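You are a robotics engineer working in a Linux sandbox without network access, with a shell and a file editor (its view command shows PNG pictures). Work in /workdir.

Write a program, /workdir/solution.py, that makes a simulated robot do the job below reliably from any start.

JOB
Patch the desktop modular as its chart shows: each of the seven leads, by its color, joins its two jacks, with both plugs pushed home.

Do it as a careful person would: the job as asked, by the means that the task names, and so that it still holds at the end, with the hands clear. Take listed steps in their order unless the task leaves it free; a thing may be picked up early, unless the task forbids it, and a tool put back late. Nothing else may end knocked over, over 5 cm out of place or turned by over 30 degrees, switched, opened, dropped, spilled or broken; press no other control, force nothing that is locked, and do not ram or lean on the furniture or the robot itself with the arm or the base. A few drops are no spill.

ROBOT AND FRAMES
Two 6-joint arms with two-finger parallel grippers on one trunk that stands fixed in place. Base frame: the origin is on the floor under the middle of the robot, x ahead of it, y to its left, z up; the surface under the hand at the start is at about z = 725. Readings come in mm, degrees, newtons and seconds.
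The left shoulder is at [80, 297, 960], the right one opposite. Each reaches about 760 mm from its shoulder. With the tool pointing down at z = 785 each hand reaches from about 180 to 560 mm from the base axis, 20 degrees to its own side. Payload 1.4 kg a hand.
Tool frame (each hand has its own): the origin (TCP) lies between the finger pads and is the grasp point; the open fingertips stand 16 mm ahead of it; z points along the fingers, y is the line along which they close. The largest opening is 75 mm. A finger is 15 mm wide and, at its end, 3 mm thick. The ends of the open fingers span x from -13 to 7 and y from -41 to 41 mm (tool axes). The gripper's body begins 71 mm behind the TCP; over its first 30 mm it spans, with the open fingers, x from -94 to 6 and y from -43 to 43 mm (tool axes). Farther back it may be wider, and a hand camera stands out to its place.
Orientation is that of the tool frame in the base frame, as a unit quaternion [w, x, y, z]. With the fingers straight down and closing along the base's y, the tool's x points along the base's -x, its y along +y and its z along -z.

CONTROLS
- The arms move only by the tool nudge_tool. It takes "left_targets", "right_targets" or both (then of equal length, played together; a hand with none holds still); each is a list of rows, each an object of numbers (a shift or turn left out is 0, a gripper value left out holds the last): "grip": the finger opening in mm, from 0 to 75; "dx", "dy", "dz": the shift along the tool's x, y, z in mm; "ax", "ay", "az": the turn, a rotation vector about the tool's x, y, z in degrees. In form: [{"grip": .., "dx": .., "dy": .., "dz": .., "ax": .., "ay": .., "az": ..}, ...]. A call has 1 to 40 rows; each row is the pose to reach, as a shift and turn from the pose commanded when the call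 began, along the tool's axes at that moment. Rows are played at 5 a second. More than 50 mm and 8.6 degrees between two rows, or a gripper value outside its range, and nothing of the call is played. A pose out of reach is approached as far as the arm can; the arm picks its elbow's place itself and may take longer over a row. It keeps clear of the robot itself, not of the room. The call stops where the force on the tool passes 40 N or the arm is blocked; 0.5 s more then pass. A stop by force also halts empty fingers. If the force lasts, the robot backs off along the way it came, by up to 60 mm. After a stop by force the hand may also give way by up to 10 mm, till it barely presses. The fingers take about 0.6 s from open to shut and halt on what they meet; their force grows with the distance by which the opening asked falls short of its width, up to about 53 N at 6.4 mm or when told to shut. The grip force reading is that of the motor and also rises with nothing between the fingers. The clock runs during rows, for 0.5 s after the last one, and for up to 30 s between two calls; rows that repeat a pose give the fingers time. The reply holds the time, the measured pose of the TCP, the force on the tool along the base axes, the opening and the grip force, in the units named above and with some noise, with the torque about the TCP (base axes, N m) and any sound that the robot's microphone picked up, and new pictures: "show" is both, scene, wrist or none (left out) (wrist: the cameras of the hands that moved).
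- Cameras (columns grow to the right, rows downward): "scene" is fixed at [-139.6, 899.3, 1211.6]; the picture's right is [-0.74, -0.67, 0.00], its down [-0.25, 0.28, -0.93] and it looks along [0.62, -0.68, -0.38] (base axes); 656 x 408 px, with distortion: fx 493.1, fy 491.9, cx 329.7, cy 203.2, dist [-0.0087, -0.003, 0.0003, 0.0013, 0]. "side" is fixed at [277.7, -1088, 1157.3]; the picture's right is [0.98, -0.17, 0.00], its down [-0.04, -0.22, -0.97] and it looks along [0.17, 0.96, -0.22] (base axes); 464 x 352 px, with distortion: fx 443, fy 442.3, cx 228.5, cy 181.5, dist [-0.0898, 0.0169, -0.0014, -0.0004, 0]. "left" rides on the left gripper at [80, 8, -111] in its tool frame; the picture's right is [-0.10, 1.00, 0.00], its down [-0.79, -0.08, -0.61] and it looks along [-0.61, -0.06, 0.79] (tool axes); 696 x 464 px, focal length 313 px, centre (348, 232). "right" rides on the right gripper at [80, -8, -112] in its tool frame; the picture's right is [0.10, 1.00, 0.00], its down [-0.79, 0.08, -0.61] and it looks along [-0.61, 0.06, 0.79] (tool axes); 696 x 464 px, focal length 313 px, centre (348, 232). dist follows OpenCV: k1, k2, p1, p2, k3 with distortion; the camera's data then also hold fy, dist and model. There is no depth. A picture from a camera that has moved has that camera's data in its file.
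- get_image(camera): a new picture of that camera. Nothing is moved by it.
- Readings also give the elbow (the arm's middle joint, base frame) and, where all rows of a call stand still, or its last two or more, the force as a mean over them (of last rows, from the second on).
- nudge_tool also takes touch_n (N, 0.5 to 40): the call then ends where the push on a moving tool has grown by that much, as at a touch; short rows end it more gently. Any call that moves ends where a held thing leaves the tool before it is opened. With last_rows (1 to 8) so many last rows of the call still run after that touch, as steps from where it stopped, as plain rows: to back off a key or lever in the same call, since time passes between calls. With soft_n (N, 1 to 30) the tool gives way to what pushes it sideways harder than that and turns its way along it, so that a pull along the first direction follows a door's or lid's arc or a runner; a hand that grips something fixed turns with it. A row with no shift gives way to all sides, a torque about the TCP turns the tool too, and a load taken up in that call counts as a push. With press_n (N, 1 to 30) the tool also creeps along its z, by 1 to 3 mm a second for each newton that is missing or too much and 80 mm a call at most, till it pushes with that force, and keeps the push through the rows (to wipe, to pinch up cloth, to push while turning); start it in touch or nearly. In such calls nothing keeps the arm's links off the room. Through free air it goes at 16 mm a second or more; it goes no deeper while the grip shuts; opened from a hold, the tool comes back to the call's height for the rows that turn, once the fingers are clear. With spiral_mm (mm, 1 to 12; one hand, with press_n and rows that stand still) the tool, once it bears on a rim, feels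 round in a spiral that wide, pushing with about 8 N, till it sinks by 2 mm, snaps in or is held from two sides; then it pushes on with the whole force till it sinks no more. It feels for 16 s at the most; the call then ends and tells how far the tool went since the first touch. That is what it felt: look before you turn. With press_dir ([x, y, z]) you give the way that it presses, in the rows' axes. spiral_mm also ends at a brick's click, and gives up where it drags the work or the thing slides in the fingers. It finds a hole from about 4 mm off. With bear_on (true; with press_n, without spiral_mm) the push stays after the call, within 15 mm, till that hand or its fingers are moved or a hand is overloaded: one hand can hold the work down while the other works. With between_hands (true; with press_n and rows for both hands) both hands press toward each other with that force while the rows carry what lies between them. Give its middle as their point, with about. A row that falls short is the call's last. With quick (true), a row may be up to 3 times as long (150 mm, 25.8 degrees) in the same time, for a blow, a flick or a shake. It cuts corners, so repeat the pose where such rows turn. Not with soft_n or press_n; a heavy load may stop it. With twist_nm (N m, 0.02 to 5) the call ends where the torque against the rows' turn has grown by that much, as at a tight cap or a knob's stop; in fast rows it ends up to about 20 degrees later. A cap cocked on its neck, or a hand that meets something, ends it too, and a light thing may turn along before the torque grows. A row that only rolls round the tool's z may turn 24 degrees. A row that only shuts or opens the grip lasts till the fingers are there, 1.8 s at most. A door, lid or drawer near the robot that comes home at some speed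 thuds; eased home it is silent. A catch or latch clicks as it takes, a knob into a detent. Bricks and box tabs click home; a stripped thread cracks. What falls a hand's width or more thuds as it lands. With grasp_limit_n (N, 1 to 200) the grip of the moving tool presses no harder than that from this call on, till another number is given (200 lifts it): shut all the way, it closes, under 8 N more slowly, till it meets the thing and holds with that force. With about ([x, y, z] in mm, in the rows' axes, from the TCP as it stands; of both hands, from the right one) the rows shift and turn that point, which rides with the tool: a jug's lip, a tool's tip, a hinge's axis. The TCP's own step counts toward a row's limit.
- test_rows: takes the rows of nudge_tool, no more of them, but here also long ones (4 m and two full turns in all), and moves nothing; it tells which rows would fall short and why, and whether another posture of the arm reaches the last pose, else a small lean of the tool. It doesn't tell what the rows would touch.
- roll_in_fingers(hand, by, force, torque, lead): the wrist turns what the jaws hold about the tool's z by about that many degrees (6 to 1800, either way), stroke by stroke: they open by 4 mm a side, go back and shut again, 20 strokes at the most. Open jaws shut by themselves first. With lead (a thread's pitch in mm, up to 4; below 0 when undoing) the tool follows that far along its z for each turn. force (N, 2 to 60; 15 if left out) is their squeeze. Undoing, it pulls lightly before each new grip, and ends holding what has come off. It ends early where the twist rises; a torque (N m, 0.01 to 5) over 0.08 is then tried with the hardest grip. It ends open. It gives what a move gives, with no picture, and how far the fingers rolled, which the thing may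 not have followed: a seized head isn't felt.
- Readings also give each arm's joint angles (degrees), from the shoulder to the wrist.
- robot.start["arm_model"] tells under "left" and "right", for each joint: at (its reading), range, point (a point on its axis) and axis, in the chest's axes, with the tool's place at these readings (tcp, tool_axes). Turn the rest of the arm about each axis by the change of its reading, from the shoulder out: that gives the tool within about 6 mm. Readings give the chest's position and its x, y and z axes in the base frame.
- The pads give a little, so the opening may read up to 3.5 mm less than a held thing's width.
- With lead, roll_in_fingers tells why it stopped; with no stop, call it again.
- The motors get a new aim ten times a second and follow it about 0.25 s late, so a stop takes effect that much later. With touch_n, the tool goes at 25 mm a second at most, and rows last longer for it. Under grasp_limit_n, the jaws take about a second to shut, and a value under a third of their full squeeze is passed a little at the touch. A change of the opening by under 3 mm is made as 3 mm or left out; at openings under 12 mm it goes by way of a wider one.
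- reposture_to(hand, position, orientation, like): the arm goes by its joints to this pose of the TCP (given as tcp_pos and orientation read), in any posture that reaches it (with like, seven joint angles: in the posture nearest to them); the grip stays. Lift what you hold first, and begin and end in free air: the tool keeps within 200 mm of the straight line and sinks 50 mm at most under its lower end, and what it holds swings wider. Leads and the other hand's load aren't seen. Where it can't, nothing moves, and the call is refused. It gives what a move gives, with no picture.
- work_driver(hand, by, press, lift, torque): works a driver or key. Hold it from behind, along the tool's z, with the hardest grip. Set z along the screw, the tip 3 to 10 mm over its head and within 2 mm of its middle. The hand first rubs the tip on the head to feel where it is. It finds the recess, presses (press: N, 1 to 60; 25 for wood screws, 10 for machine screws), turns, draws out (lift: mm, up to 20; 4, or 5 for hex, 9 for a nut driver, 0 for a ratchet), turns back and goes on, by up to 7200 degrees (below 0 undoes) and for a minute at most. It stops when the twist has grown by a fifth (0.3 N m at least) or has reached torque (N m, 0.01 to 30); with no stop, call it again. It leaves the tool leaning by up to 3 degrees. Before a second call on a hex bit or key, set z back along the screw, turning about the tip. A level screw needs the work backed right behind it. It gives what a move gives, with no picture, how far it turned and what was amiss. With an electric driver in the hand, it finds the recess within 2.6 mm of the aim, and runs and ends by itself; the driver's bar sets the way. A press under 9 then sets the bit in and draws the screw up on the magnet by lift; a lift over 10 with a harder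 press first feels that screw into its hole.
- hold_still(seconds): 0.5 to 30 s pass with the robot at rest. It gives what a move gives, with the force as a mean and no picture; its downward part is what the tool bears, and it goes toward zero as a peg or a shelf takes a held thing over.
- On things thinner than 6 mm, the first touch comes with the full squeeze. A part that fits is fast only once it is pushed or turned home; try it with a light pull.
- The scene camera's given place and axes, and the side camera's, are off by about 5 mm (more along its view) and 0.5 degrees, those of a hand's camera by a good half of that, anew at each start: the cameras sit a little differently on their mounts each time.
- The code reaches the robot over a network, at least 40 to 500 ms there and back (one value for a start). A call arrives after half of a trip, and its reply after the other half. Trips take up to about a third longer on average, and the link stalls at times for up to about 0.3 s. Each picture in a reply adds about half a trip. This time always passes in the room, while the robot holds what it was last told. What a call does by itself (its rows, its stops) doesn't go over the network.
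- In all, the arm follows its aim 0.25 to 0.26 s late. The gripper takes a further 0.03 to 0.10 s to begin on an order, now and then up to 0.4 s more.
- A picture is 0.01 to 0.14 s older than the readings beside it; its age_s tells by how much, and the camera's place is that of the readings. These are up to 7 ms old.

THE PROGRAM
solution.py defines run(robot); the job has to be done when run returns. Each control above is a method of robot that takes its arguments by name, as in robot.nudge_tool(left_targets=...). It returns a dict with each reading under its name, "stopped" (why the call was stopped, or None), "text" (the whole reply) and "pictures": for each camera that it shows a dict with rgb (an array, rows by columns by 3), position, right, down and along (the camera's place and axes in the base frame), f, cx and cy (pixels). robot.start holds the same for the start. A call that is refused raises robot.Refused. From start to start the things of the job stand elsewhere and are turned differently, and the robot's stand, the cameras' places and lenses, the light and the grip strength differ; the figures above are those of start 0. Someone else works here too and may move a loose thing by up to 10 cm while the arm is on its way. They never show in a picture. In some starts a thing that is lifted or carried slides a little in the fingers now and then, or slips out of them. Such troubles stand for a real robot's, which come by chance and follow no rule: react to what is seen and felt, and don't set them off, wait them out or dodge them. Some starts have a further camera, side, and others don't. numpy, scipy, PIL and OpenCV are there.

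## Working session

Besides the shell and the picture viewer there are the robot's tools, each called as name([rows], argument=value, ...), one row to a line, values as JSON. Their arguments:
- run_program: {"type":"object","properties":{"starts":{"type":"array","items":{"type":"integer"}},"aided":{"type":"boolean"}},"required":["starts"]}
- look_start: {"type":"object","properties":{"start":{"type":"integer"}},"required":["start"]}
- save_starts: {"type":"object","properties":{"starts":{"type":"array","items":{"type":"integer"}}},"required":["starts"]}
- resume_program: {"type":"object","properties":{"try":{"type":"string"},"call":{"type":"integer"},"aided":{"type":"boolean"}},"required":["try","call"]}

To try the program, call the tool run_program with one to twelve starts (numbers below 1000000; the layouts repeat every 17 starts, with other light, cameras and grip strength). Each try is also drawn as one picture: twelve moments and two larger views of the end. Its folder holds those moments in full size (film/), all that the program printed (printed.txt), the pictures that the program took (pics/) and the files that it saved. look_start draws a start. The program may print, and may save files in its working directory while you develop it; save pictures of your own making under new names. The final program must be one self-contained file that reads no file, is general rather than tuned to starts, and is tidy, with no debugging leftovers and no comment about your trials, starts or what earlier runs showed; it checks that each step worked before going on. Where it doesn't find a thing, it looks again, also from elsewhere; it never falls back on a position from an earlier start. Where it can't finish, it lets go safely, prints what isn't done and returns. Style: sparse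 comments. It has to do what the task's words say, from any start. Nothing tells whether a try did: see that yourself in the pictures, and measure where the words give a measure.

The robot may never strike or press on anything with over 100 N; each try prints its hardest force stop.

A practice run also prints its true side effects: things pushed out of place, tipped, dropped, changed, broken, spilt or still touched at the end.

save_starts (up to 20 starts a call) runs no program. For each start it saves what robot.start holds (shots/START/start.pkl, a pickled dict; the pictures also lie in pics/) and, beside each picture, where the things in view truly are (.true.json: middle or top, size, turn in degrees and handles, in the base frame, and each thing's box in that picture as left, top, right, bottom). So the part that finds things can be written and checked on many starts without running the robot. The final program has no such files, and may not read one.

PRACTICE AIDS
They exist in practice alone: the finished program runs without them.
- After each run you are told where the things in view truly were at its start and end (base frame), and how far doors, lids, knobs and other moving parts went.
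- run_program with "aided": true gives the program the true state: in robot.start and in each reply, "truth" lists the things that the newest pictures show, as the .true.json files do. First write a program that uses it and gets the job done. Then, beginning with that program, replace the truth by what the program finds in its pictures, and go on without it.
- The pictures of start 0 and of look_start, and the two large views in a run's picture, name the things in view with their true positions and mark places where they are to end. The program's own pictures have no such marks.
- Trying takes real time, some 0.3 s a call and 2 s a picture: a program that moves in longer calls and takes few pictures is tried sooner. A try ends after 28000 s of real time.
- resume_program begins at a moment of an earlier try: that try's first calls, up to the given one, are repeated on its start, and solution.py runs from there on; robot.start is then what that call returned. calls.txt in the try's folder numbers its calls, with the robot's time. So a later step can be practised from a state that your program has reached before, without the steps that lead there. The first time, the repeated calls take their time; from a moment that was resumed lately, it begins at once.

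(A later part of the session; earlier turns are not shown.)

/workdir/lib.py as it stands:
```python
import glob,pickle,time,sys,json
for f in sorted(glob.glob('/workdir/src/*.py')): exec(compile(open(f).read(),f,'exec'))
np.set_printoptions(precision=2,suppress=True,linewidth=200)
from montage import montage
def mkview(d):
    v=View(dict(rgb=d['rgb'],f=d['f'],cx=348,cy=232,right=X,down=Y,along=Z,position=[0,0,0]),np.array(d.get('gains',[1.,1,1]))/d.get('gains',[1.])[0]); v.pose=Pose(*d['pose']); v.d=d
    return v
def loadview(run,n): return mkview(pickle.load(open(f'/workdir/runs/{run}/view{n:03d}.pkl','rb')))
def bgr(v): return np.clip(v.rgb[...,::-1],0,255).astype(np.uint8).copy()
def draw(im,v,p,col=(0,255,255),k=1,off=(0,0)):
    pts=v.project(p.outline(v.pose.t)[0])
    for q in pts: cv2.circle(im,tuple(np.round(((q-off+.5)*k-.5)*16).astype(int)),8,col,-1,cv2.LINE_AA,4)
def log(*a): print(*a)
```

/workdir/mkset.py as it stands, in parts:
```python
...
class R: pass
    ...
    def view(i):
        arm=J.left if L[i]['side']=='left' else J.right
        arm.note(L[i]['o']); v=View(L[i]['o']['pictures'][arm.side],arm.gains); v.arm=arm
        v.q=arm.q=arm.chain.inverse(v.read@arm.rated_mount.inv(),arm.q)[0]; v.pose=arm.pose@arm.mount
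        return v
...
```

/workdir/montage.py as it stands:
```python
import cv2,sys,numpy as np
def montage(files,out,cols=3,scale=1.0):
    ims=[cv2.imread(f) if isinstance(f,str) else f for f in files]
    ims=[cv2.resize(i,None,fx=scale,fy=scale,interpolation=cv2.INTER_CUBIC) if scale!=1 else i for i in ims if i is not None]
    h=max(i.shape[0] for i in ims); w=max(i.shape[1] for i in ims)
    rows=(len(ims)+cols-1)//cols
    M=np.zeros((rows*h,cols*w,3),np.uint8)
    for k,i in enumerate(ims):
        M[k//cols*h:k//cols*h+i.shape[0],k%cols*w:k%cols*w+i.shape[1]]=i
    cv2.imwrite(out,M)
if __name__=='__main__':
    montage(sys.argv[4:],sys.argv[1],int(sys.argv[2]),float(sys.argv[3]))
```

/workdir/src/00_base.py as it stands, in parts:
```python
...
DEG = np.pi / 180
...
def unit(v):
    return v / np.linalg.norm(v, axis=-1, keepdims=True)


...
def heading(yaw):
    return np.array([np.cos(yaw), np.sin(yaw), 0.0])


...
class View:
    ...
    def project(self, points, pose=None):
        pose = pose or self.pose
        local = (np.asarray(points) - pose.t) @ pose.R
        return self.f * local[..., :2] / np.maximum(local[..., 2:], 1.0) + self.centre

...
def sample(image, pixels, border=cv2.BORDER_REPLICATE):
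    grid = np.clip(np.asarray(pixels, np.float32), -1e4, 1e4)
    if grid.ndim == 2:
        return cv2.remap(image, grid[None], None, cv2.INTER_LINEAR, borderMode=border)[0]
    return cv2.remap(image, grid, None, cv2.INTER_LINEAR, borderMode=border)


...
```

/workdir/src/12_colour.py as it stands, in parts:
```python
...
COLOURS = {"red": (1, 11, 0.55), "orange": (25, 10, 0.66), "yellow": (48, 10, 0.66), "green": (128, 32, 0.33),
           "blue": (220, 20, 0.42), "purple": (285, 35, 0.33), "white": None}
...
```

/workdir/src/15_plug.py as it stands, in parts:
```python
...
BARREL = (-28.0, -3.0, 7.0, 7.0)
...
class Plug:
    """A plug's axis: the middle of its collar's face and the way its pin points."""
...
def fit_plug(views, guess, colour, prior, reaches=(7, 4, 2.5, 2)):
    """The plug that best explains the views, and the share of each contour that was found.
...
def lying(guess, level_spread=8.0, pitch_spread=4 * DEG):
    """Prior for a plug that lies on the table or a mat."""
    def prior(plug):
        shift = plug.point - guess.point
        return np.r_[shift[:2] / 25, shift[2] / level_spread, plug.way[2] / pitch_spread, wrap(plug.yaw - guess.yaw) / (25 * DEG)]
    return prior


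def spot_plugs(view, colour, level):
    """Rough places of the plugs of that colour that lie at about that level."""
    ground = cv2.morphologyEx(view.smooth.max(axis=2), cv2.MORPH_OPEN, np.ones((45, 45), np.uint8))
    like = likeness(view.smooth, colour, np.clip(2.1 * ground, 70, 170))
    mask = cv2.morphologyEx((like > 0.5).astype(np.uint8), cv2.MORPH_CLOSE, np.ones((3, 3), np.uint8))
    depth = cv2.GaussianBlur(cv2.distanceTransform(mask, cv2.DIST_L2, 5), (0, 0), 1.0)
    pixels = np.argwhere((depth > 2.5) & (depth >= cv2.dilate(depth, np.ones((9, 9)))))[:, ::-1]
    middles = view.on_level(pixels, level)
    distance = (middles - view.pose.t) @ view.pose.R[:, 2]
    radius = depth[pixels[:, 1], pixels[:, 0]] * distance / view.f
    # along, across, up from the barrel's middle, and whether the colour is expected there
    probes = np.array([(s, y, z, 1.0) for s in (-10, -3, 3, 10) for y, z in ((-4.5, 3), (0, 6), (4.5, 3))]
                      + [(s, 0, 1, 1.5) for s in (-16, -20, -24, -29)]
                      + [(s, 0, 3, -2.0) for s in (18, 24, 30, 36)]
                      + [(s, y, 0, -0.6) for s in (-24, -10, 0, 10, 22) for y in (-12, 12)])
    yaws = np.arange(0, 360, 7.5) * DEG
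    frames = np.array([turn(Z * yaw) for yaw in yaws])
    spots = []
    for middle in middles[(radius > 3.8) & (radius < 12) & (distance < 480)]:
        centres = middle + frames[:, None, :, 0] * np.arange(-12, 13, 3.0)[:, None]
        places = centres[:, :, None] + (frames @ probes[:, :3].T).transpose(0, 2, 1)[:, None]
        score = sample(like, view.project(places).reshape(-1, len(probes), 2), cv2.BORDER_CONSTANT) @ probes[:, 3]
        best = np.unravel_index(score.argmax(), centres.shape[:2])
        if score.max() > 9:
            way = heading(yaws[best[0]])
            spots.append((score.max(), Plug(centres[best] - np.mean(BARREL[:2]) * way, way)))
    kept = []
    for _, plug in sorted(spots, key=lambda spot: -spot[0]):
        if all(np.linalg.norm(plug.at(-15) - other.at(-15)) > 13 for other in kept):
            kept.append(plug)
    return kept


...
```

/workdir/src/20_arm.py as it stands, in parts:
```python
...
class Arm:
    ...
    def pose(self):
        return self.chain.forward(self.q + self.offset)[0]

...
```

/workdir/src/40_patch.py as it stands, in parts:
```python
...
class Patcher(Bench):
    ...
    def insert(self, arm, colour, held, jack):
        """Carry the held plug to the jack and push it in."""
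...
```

```bash
cd /workdir; python3 - <<'E'
s=open('src/15_plug.py').read()
a=s.index("    # along, across, up from"); b=s.index("    kept = []")
s=s[:a]+'''    # Along and across from the barrel's middle, and how much the colour is expected there.
    along, across, weight = np.array([(s, y, 1.0) for s in (-10, -3, 3, 10) for y in (-5, 0, 5)]
                                     + [(s, 0, 1.0) for s in (-18, -22, -26, -31)]
                                     + [(s, 0, -1.0 if COLOURS[colour] else -0.2) for s in (25, 30, 35, 40)]
                                     + [(s, y, -1.0) for s in (-30, -23, 24, 30) for y in (-6, 6)]
                                     + [(s, y, -0.5) for s in (-10, 0, 10) for y in (-10.5, 10.5)]).T
    ways = np.array([heading(yaw) for yaw in np.arange(0, 360, 6) * DEG])[:, None]
    spots = []
    for middle in middles[(radius > 3.8) & (radius < 12) & (distance < 480)]:
        sides = unit(np.cross(ways, view.pose.t - middle))
        centres = middle + ways * np.arange(-12, 13, 3.0)[:, None]
        places = centres[:, :, None] + (ways * along[:, None] + sides * across[:, None])[:, None]
        score = sample(like, view.project(places).reshape(-1, len(weight), 2), cv2.BORDER_CONSTANT) @ weight
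        best = np.unravel_index(score.argmax(), centres.shape[:2])
        if score.max() > 8:
            way = ways[best[0], 0]
            spots.append((score.max(), Plug(centres[best] - np.mean(BARREL[:2]) * way, way)))
'''+s[b:]
open('src/15_plug.py','w').write(s)
E
python3 t13.py | sed "s/'//g; s/, True//g"; python3 - <<'E'
import sys; sys.path.insert(0,'/workdir')
from lib import *
def Q(q): return ' '.join(f'{k[0]}{x:.1f}' for k,x in q.items())
for n,c in ((17,'yellow'),(9,'orange')):
    v=loadview('009_start16',n)
    for g in spot_plugs(v,c,740):
        p,q=fit_plug([v],g,c,lying(g)); print(n,g.point,p.point,round(p.yaw/DEG),Q(q))
E
```

```text
0 10 {red: [(395), (361)], orange: [(139), (175)], green: [(212), (249)], blue: [(287), (325)]} 0.4
0 39 purple [  6.15 -12.92  -6.41] -32.98 b1.0 c0.5 p0.8 f0.7 r0.6 t0.6 True
0 41 purple [  5.32 -11.74  -5.83] -32.61 b1.0 c0.5 p0.7 f0.9 r0.5 t0.2 True
0 66 white [-5.21  0.91  3.25] -32.85 b1.0 c1.0 p1.0 f0.9 r0.6 t0.9 True
0 69 white [-4.93  0.84  2.87] -32.93 b1.0 c1.0 p1.0 f0.9 r0.8 t0.9 True
0 72 white [-8.03  1.29  5.29] -35.23 b1.0 c1.0 p1.0 f1.0 r0.8 t0.8 True
2 10 {red: [(446)], orange: [(210), (246)], green: [(285), (323)], blue: [(364), (404)]} 0.3
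2 44 white [ 0.39 -0.   -0.25] -36.15 b1.0 c1.0 p1.0 f1.0 r0.9 t0.8 True
2 51 white [-0.64  0.68  0.48] -36.51 b1.0 c1.0 p0.5 f1.0 r0.9 t0.8 True
2 54 white [-39.75 -18.09 -24.1 ] -12.05 b1.0 c1.0 p0.6 f1.0 r0.8 t0.6 True
2 56 white [-0.3   0.36  0.25] -36.1 b1.0 c1.0 p0.7 f1.0 r0.9 t0.9 True
3 10 {red: [(398), (364)], orange: [(178), (141)], green: [(252), (216)], blue: [(329), (290)]} 0.5
3 95 white [-0.43  0.04  0.24] -35.62 b1.0 c1.0 p1.0 f1.0 r0.7 t0.8 True
3 97 white [-1.06  0.08  0.66] -35.14 b1.0 c1.0 p1.0 f1.0 r0.6 t0.8 True
3 99 white [-1.53  0.13  1.05] -35.73 b1.0 c1.0 p0.8 f1.0 r0.7 t0.9 True
3 102 white [-4.28  0.24  2.78] -37.83 b1.0 c1.0 p0.8 f0.8 r0.9 t0.9 True
16 9 {red: [(420), (383)], green: [(271), (233)], blue: [(346), (309)]} 0.3
16 10 {red: [(383)], orange: [(198), (162)], green: [(273), (236)], blue: [(348), (309)]} 0.4
16 17 {yellow: [(-337), (-373)], purple: [(-188), (-227)], white: [(-301), (-265)]} 0.3
36 [ -0.69   0.07   0.44 -34.91] [1.34 0.46 0.85 1.64] 1.9133956741309976
17 [ 387.3  -268.07  740.  ] [ 386.53 -266.91  744.64] 1 b1.0 c1.0 p0.8 f0.6 r0.8 t0.9
17 [ 389.36 -304.98  740.  ] [ 387.97 -302.96  745.79] 1 b0.9 c0.9 p0.9 f0.4 r0.9 t0.9
9 [394.19 229.54 740.  ] [396.15 233.53 741.77] -1 b0.5 c0.9 p0.9 f0.8 r0.9 t0.7
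9 [394.54 266.1  740.  ] [395.91 270.45 742.7 ] -2 b0.5 c1.0 p0.6 f0.7 r0.8 t1.0
```

```bash
cd /workdir && ls && wc -l src/* && cat mk.sh && cat dbg.py && cat e8.py && cat e9.py
```

```text
cal.pkl
dbg.py
e1.py
e2.py
e3.py
e4.py
e5.py
e6.py
e7.py
e8.py
e9.py
explib.py
kin.py
lib.py
mk.sh
mkset.py
montage.py
pics
runs
set3.pkl
shots
solution.py
src
st1.py
start0
t1.py
t10.py
t11.py
t12.py
t13.py
t2.py
t3.py
t4.py
t5.py
t6.py
t7.py
t8.py
t9.py
v
vis0.py
  120 src/00_base.py
   36 src/05_kin.py
  125 src/10_panel.py
   39 src/12_colour.py
   46 src/14_chart.py
  177 src/15_plug.py
  208 src/20_arm.py
  162 src/30_job.py
  234 src/40_patch.py
 1147 total
#!/bin/bash
# usage: mk.sh [experiment.py]
cd /workdir
python3 - "$@" <<'P'
import sys,glob
parts=[open(f).read().strip('\n') for f in sorted(glob.glob('src/*.py'))]
if len(sys.argv)>1: parts+=[open('dbg.py').read(),open(sys.argv[1]).read()]
s='\n\n\n'.join(parts)+'\n'
if len(sys.argv)==1: s=''.join(l for l in s.splitlines(True) if not l.rstrip().endswith('#D'))
compile(s,'solution.py','exec')
open('solution.py','w').write(s)
P
import pickle,time,traceback
np.set_printoptions(precision=2,suppress=True,linewidth=220)
_LOG=open('log.txt','a')
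def log(*a):
    print(*a,file=_LOG,flush=True)
VIEWS=[]
_look=Arm.look
def look(self):
    v=_look(self); v.n=len(VIEWS)
    VIEWS.append(dict(rgb=np.round(v.rgb/self.gains).astype(np.uint8),gains=self.gains,side=self.side,q=v.q,read=(v.read.R,v.read.t),pose=(v.pose.R,v.pose.t),tool=(self.pose.R,self.pose.t),width=self.width,f=v.f))
    pickle.dump(VIEWS[-1],open('view%03d.pkl'%v.n,'wb')); VIEWS[-1]=None
    return v
Arm.look=look
import os
START=int(os.getcwd().split('start')[-1].split('_')[0]) if 'start' in os.getcwd() else -1
_note=Arm.note
def note(self,reply):
    _note(self,reply)
    extra=[l for l in reply.get('text','').split('\n') if l and not l.startswith(('left','right','chest','clock','stops so','truth'))]
    if extra and reply.get('clock',0)>0: log('   !!',reply.get('clock'),self.side,self.reading.t,self.force,extra)
Arm.note=note
def Q(q): return ' '.join(f'{k[0]}{x:.1f}' for k,x in q.items())
def run(robot):
    J=Patcher(robot)
    try:
        chart=J.prepare(); log(chart,{c:len(p) for c,p in J.loose.items()})
        fails=0
        for k in range(24):
            if len(J.seated)==14 or fails>3: break
            try: J.patch(*J.next_lead(chart))
            except Trouble as t:
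                log('TROUBLE',t); fails+=1; J.recover()
        J.park(J.active)
        print(len(J.seated),fails)
    except Exception: log(traceback.format_exc()); print('crash')
def run(robot):
    J=Patcher(robot)
    try:
        J.prepare(); A=J.left
        for jack in (2,4):
            c='orange'
            plug=min(J.find_plugs(c),key=lambda p:p.point[1])
            held=J.pick(A,c,plug); J.insert(A,c,held,jack); J.release(A,jack); J.seated[jack]=c
            J.loose[c]=[p for p in J.loose[c] if p is not plug]
            g=J.gap(J.panel_view(A),c,jack) or 12
            for top in (21,30,39,48,-15):
                P=J.panel; v=A.look(); cam=J.sight_panel(v)
                if cam: P=v.pose@cam.inv()
                G=P@Pose(tool_axes(0,60*DEG),JACKS[jack]+[-g-24,0,5]); f=P.R[:,0]
                A.move(G.shifted(Z*50-f*20),G.shifted(Z*14),step=12,grip=30); A.settle(G,tolerance=1.0); A.set_grip(0)
                d=lambda: P.inv()(A.pose.t)-P.inv()(G.t)
                log('grasped',A.width,d())
                pt=G.inv()(P(JACKS[jack]+[-g-20,0,0]))
                for F in np.arange(3,abs(top)+1,3):
                    sg=np.sign(top)
                    ok=A.push(G.shifted(f*(d()[0]+sg*(3-.1*F))),f*sg,pt,F); log('  F',sg*F,d(),A.force,(A.aim-A.q)/DEG if A.aim is not None else None)
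                    if not ok or d()[0]<-12: break
                A.relax(); log('relaxed',d())
                J.release(A,jack); A.move(J.facing(80,JACKS[jack,1],870,0,36),rest=3)
                g=J.gap(J.panel_view(A),c,jack) or g
                if top==48:
                    A.move(J.facing(70,JACKS[jack,1]+10,860,-60,20),rest=3,grip=75); A.look()
                    A.move(J.facing(80,JACKS[jack,1],870,0,36),rest=3)
        J.park(J.active)
    except Exception: log(traceback.format_exc()); print('crash')
```

```bash
cd /workdir && cat src/00_base.py src/05_kin.py src/10_panel.py src/12_colour.py
```

```text
"""Patch a desktop modular synthesizer as its chart shows.

The hand cameras guide everything: the jack panel is the reference that corrects the arms'
readings, the chart gives the connections, and each plug is found by its colour and outline.
Units are mm, radians and N unless a name says otherwise.
"""
import cv2
import numpy as np
from scipy import ndimage
from scipy.optimize import least_squares, linear_sum_assignment
from scipy.spatial.transform import Rotation

X, Y, Z = np.eye(3)
DEG = np.pi / 180
TABLE_Z = 725.0
MAT_Z = 737.0


def unit(v):
    return v / np.linalg.norm(v, axis=-1, keepdims=True)


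def turn(rotvec):
    return cv2.Rodrigues(np.asarray(rotvec, float))[0]


def rotvec(matrix):
    return Rotation.from_matrix(matrix).as_rotvec()


def wrap(angle):
    return (angle + np.pi) % (2 * np.pi) - np.pi


def heading(yaw):
    return np.array([np.cos(yaw), np.sin(yaw), 0.0])


class Pose:
    """A rigid transform."""

    def __init__(self, R=np.eye(3), t=(0, 0, 0)):
        self.R, self.t = np.array(R, float), np.array(t, float)

    def __matmul__(self, other):
        return Pose(self.R @ other.R, self(other.t))

    def __call__(self, points):
        return np.asarray(points, float) @ self.R.T + self.t

    def inv(self):
        return Pose(self.R.T, -self.R.T @ self.t)

    def shifted(self, offset):
        return Pose(self.R, self.t + offset)

    def error_to(self, other):
        return np.r_[other.t - self.t, rotvec(other.R @ self.R.T)]

    def moved(self, twist):
        return Pose(turn(twist[3:]) @ self.R, self.t + twist[:3])


class View:
    """A hand camera's picture with the best known pose of that camera."""

    def __init__(self, picture, gains=1.0):
        self.rgb = np.ascontiguousarray(picture["rgb"] * gains, np.float32)
        self.smooth = cv2.GaussianBlur(self.rgb, (0, 0), 0.7)
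        self.gray = self.rgb.mean(axis=2)
        self.f = float(picture["f"])
        self.centre = np.array([picture["cx"], picture["cy"]], float) - 0.5
        axes = np.array([picture[k] for k in ("right", "down", "along")], float).T
        self.read = Pose(Rotation.from_matrix(axes).as_matrix(), picture["position"])
        self.pose = self.read

    def project(self, points, pose=None):
        pose = pose or self.pose
        local = (np.asarray(points) - pose.t) @ pose.R
        return self.f * local[..., :2] / np.maximum(local[..., 2:], 1.0) + self.centre

    def rays(self, pixels, pose=None):
        flat = (np.asarray(pixels, float) - self.centre) / self.f
        return unit(np.concatenate([flat, np.ones_like(flat[..., :1])], -1)) @ (pose or self.pose).R.T

    def on_level(self, pixels, z):
        rays = self.rays(pixels)
        return self.pose.t + rays * (z - self.pose.t[2]) / np.minimum(rays[..., 2:], -1e-3)

    def sees(self, pixels, margin=2):
        size = np.array(self.gray.shape[::-1])
        return np.all((pixels >= margin) & (pixels <= size - 1 - margin), axis=-1)


def sample(image, pixels, border=cv2.BORDER_REPLICATE):
    grid = np.clip(np.asarray(pixels, np.float32), -1e4, 1e4)
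    if grid.ndim == 2:
        return cv2.remap(image, grid[None], None, cv2.INTER_LINEAR, borderMode=border)[0]
    return cv2.remap(image, grid, None, cv2.INTER_LINEAR, borderMode=border)


def fit_camera(view, guess, points, pixels, prior=(30.0, 5 * DEG), scale=0.5):
    """The camera pose near guess that puts the points on their pixels, and each point's miss."""
    weights = np.repeat([0.3 / prior[0], 0.3 / prior[1]], 3)
    pose = guess
    for step in range(12):
        local = (points - pose.t) @ pose.R
        miss = pixels - view.project(points, pose)
        trust = 1 / np.sqrt(1 + (miss ** 2).sum(1) / (scale + 30 * 0.4 ** step) ** 2)
        lens = np.zeros((len(points), 2, 3))
        lens[:, 0, 0] = lens[:, 1, 1] = view.f / local[:, 2]
        lens[:, :, 2] = -view.f * local[:, :2] / local[:, 2:] ** 2
        shift = -lens @ pose.R.T
        spin = np.cross((points - pose.t)[:, None], shift)
        rows = (np.concatenate([shift, spin], 2) * trust[:, None, None]).reshape(-1, 6)
        wanted = np.r_[(miss * trust[:, None]).ravel(), weights * pose.error_to(guess)]
        pose = pose.moved(np.linalg.lstsq(np.vstack([rows, np.diag(weights)]), wanted, rcond=None)[0])
    return pose, np.linalg.norm(pixels - view.project(points, pose), axis=1)


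class Chain:
    """Kinematics of one arm."""

    JOINTS = [0, 1, 3, 4, 5, 6]

    def __init__(self, model, chest):
        self.zero = np.array(model["at"])[self.JOINTS] * DEG
        self.limits = np.array(model["range"])[self.JOINTS] * DEG
        self.points = chest(np.array(model["point"])[self.JOINTS])
        self.axes = unit(np.array(model["axis"])[self.JOINTS]) @ chest.R.T
        self.tool = chest @ Pose(Rotation.from_matrix(np.array(model["tool_axes"]).T).as_matrix(), model["tcp"])

    def forward(self, q):
        """The tool's pose and its Jacobian."""
        link, points, axes = Pose(), [], []
        for point, axis, angle in zip(self.points, self.axes, q - self.zero):
            points.append(link(point))
            axes.append(link.R @ axis)
            R = turn(axis * angle)
            link = link @ Pose(R, point - R @ point)
        tool = link @ self.tool
        return tool, np.hstack([np.cross(axes, tool.t - points), axes]).T

    def inverse(self, goal, q):
        """Joint angles nearest to the goal, and the miss that remains."""
        weight = np.repeat([1.0, 200.0], 3)
        for _ in range(40):
            tool, jacobian = self.forward(q)
            miss, jacobian = tool.error_to(goal) * weight, jacobian * weight[:, None]
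            if np.linalg.norm(miss) < 0.005:
                break
            step = np.linalg.solve(jacobian.T @ jacobian + 25 * np.eye(6), jacobian.T @ miss)
            q = np.clip(q + step * min(1, 0.3 / np.abs(step).max()), *self.limits.T)
        return q, np.linalg.norm(miss)


# Panel frame: x into the case, y to the left, z up. Jacks 0-8 are the upper row from the left, 9-17 the lower.
PITCH = 48.0
JACKS = np.array([[0, (4 - column) * PITCH + 9 * row, 21 * row] for row in (1, -1) for column in range(9)])
PANEL_Z = 780.0
FACE_HALF = np.array([216.0, 56.0])


def dark_spots(view):
    """Centres and diameters of compact dark spots on a lighter ground."""
    gray = cv2.GaussianBlur(view.gray, (0, 0), 0.7)
    ratio = gray / (cv2.morphologyEx(gray, cv2.MORPH_CLOSE, np.ones((31, 31), np.uint8)) + 1)
    labels, _ = ndimage.label(ndimage.binary_fill_holes(ratio < 0.6))
    spots = []
    for index, box in enumerate(ndimage.find_objects(labels), 1):
        box = tuple(slice(max(s.start - 2, 0), s.stop + 2) for s in box)
        blob = labels[box] == index
        if not 25 <= blob.sum() <= 1200:
            continue
        axes = np.linalg.eigvalsh(np.cov(np.nonzero(blob), bias=True))
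        if axes[0] < 0.2 * axes[1] or blob.sum() < 0.95 * 4 * np.pi * np.sqrt(axes.prod()):
            continue
        weight = np.clip((0.85 - ratio[box]) / 0.5, 0, 1) * ndimage.binary_dilation(blob)
        weight[ndimage.binary_erosion(blob)] = 1
        row, column = ndimage.center_of_mass(weight)
        spots.append((column + box[1].start, row + box[0].start, 2 * np.sqrt(blob.sum() / np.pi)))
    return np.array(spots).reshape(-1, 3)


def find_jack_grid(view):
    """Camera pose in the panel's frame from the pattern of empty jacks, and the jacks that were seen."""
    spots = dark_spots(view)
    rays = view.rays(spots[:, :2])
    ahead = rays[:, 0] > 0.3
    spots, flat = spots[ahead], rays[ahead] / rays[ahead, :1]
    best = (None, np.zeros(len(JACKS), bool))
    for a in range(len(spots)):
        for b in range(len(spots)):
            step = flat[a] - flat[b]
            spacing = np.linalg.norm(spots[a, :2] - spots[b, :2]) / spots[[a, b], 2].mean()
            if abs(step[2]) >= 0.35 * step[1] or not 2.4 < spacing < 5:
                continue
            for first in (11, 12, 13, 14):
                guess = Pose(view.pose.R, JACKS[first] - flat[a] * PITCH / step[1])
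                pose, points, pixels = guess, JACKS[first:first + 2], spots[[a, b], :2]
                for reach in (60, 110, 170, 500, 500):
                    pose, _ = fit_camera(view, guess, points, pixels, (100.0, 6 * DEG))
                    gaps = np.linalg.norm(view.project(JACKS, pose)[:, None] - spots[:, :2], axis=2)
                    near = np.linalg.norm(JACKS - JACKS[first] + Y * PITCH / 2, axis=1) < reach
                    seen = near & (gaps.min(1) < (5 if reach < 500 else 2.5))
                    points, pixels = JACKS[seen], spots[gaps.argmin(1)[seen], :2]
                    if seen.sum() < 3:
                        break
                else:
                    if seen.sum() > best[1].sum():
                        best = (fit_camera(view, guess, points, pixels, (100.0, 6 * DEG), 0.3)[0], seen)
                    if seen.sum() >= 17:
                        return best
                if seen.sum() < 3:
                    break
    return best


class PanelPrint:
    """The panel's jacks and lettering as first seen, for finding the panel again behind plugs and cords."""

    SCALE = 1.5
    HALF = np.array([17, 11])

    def __init__(self, view, pose):
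        self.patches = []
        face = self.flatten(view, pose, 0)
        centres = [jack[1:] + [0, rise] for jack in JACKS for rise in (0, 16)]
        centres += [np.array([y, 48.0]) for y in np.arange(-4, 4.5, 0.5) * PITCH]
        for centre in centres:
            at = np.round((centre + FACE_HALF + 8) * self.SCALE).astype(int)
            patch = self.window(face, at, 0)
            if patch.std() > 0.05 and np.percentile(patch, 70) > 0.85:
                self.patches.append((at, patch.copy()))

    def flatten(self, view, pose, margin):
        half = FACE_HALF + 8 + margin / self.SCALE
        ys, zs = (np.arange(2 * h * self.SCALE + 1) / self.SCALE - h for h in half)
        grid = np.stack(np.broadcast_arrays(0.0, ys[None], zs[:, None]), -1)
        face = cv2.GaussianBlur(sample(view.gray, view.project(grid, pose), cv2.BORDER_CONSTANT), (0, 0), 0.9)
        return (face + 8) / (cv2.morphologyEx(face, cv2.MORPH_CLOSE, np.ones((29, 29), np.uint8)) + 8)

    def window(self, face, at, margin):
        low, high = at - self.HALF, at + self.HALF + 1 + 2 * margin
        return face[low[1]:high[1], low[0]:high[0]]

    def scores(self, view, pose, margin):
        face = self.flatten(view, pose, margin)
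        face += np.random.default_rng(0).normal(0, 0.01, face.shape).astype(np.float32)
        return [cv2.matchTemplate(self.window(face, at, margin), patch, cv2.TM_CCOEFF_NORMED)
                for at, patch in self.patches]

    def matches(self, view, pose, scores, least):
        points, found = [], []
        for (at, _), score in zip(self.patches, scores):
            row, column = np.unravel_index(score.argmax(), score.shape)
            if score[row, column] < least or not 0 < min(row, column) <= max(row, column) < len(score) - 1:
                continue
            fine = [(a - c) / (2 * (a - 2 * b + c) - 1e-6)
                    for a, b, c in (score[row, column - 1:column + 2], score[row - 1:row + 2, column])]
            points.append(np.r_[0, at / self.SCALE - FACE_HALF - 8])
            found.append(points[-1] + np.r_[0, (np.array([column, row]) + fine - len(score) // 2) / self.SCALE])
        return np.array(points).reshape(-1, 3), view.project(np.array(found).reshape(-1, 3), pose)

    def locate(self, view, guess, search=25.0):
        """Camera pose in the panel's frame and the number of letterings that confirm it, or None."""
        margin, slack = int(search * self.SCALE), 10
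        scores = self.scores(view, guess, margin)
        spread = np.ones((slack + 1, slack + 1), np.uint8)
        votes = sum(cv2.dilate(np.maximum(s - 0.65, 0) ** 2, spread) for s in scores)
        row, column = np.unravel_index(cv2.GaussianBlur(votes, (0, 0), 3).argmax(), votes.shape)
        guess = guess.shifted(-np.array([0, column - margin, row - margin]) / self.SCALE)
        pose = guess
        for margin, least, tolerance in ((slack + 4, 0.72, 1.5), (5, 0.78, 0.6), (3, 0.8, 0.3)):
            points, pixels = self.matches(view, pose, self.scores(view, pose, margin), least)
            if len(points) < 5:
                return None
            pose, miss = fit_camera(view, guess, points, pixels, (20.0, 2 * DEG), tolerance)
        good = miss < 0.8
        lettering = good & (np.linalg.norm(points[:, None] - JACKS, axis=2).min(1) > 5)
        return (pose, lettering.sum()) if good.sum() >= 6 and lettering.sum() > 0.3 * good.sum() else None
PANEL_TINT = np.array([1.13, 1.0, 0.81])
# Hue (degrees) and its tolerance, least saturation.
COLOURS = {"red": (1, 11, 0.55), "orange": (25, 10, 0.66), "yellow": (48, 10, 0.66), "green": (128, 32, 0.33),
           "blue": (220, 20, 0.42), "purple": (285, 35, 0.33), "white": None}


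def ramp(value, zero, one):
    return np.clip((value - zero) / (one - zero), 0, 1)


def hsv(rgb):
    return np.moveaxis(cv2.cvtColor(np.float32(rgb).reshape(1, -1, 3), cv2.COLOR_RGB2HSV).reshape(rgb.shape), -1, 0)


def likeness(rgb, colour, light):
    """How well each pixel passes for a lead of that colour, 0 to 1. White must be as bright as light."""
    hue, saturation, value = hsv(rgb)
    if COLOURS[colour] is None:
        return ramp(saturation, 0.30, 0.20) * ramp(value, 0.75 * light, light)
    middle, tolerance, least = COLOURS[colour]
    # Where red is overexposed, the warm colours look yellower and paler.
    glare = ramp(rgb[..., 0], 235, 248)
    drift = glare * (7 if colour in ("orange", "yellow") else 0)
    off = np.abs((hue - middle - drift + 180) % 360 - 180) - drift
    return ramp(off, tolerance + 3, tolerance - 3) * ramp(saturation + 0.08 * glare, least - 0.07, least + 0.07) * ramp(value, 25, 50)


def hue_doubts(hue):
    """How far the hue is from that of each colour, in tolerances."""
    return {name: np.abs(wrap((hue - shade[0]) * DEG)) / ((shade[1] + 16) * DEG) for name, shade in COLOURS.items() if shade}


def white_balance(view, camera):
    """Gains that give the panel, seen from that camera pose, its usual tint. Red is left as it is."""
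    points = np.array([[0, y, z] for y in np.arange(-200, 201, 8) for z in (-40, -8, 0, 8)])
    pixels = view.project(points, camera)
    colours = sample(view.rgb, pixels[view.sees(pixels)])
    tint = np.median(colours[colours.sum(1) >= np.median(colours.sum(1))], axis=0)
    return PANEL_TINT / PANEL_TINT[0] * tint[0] / tint
```

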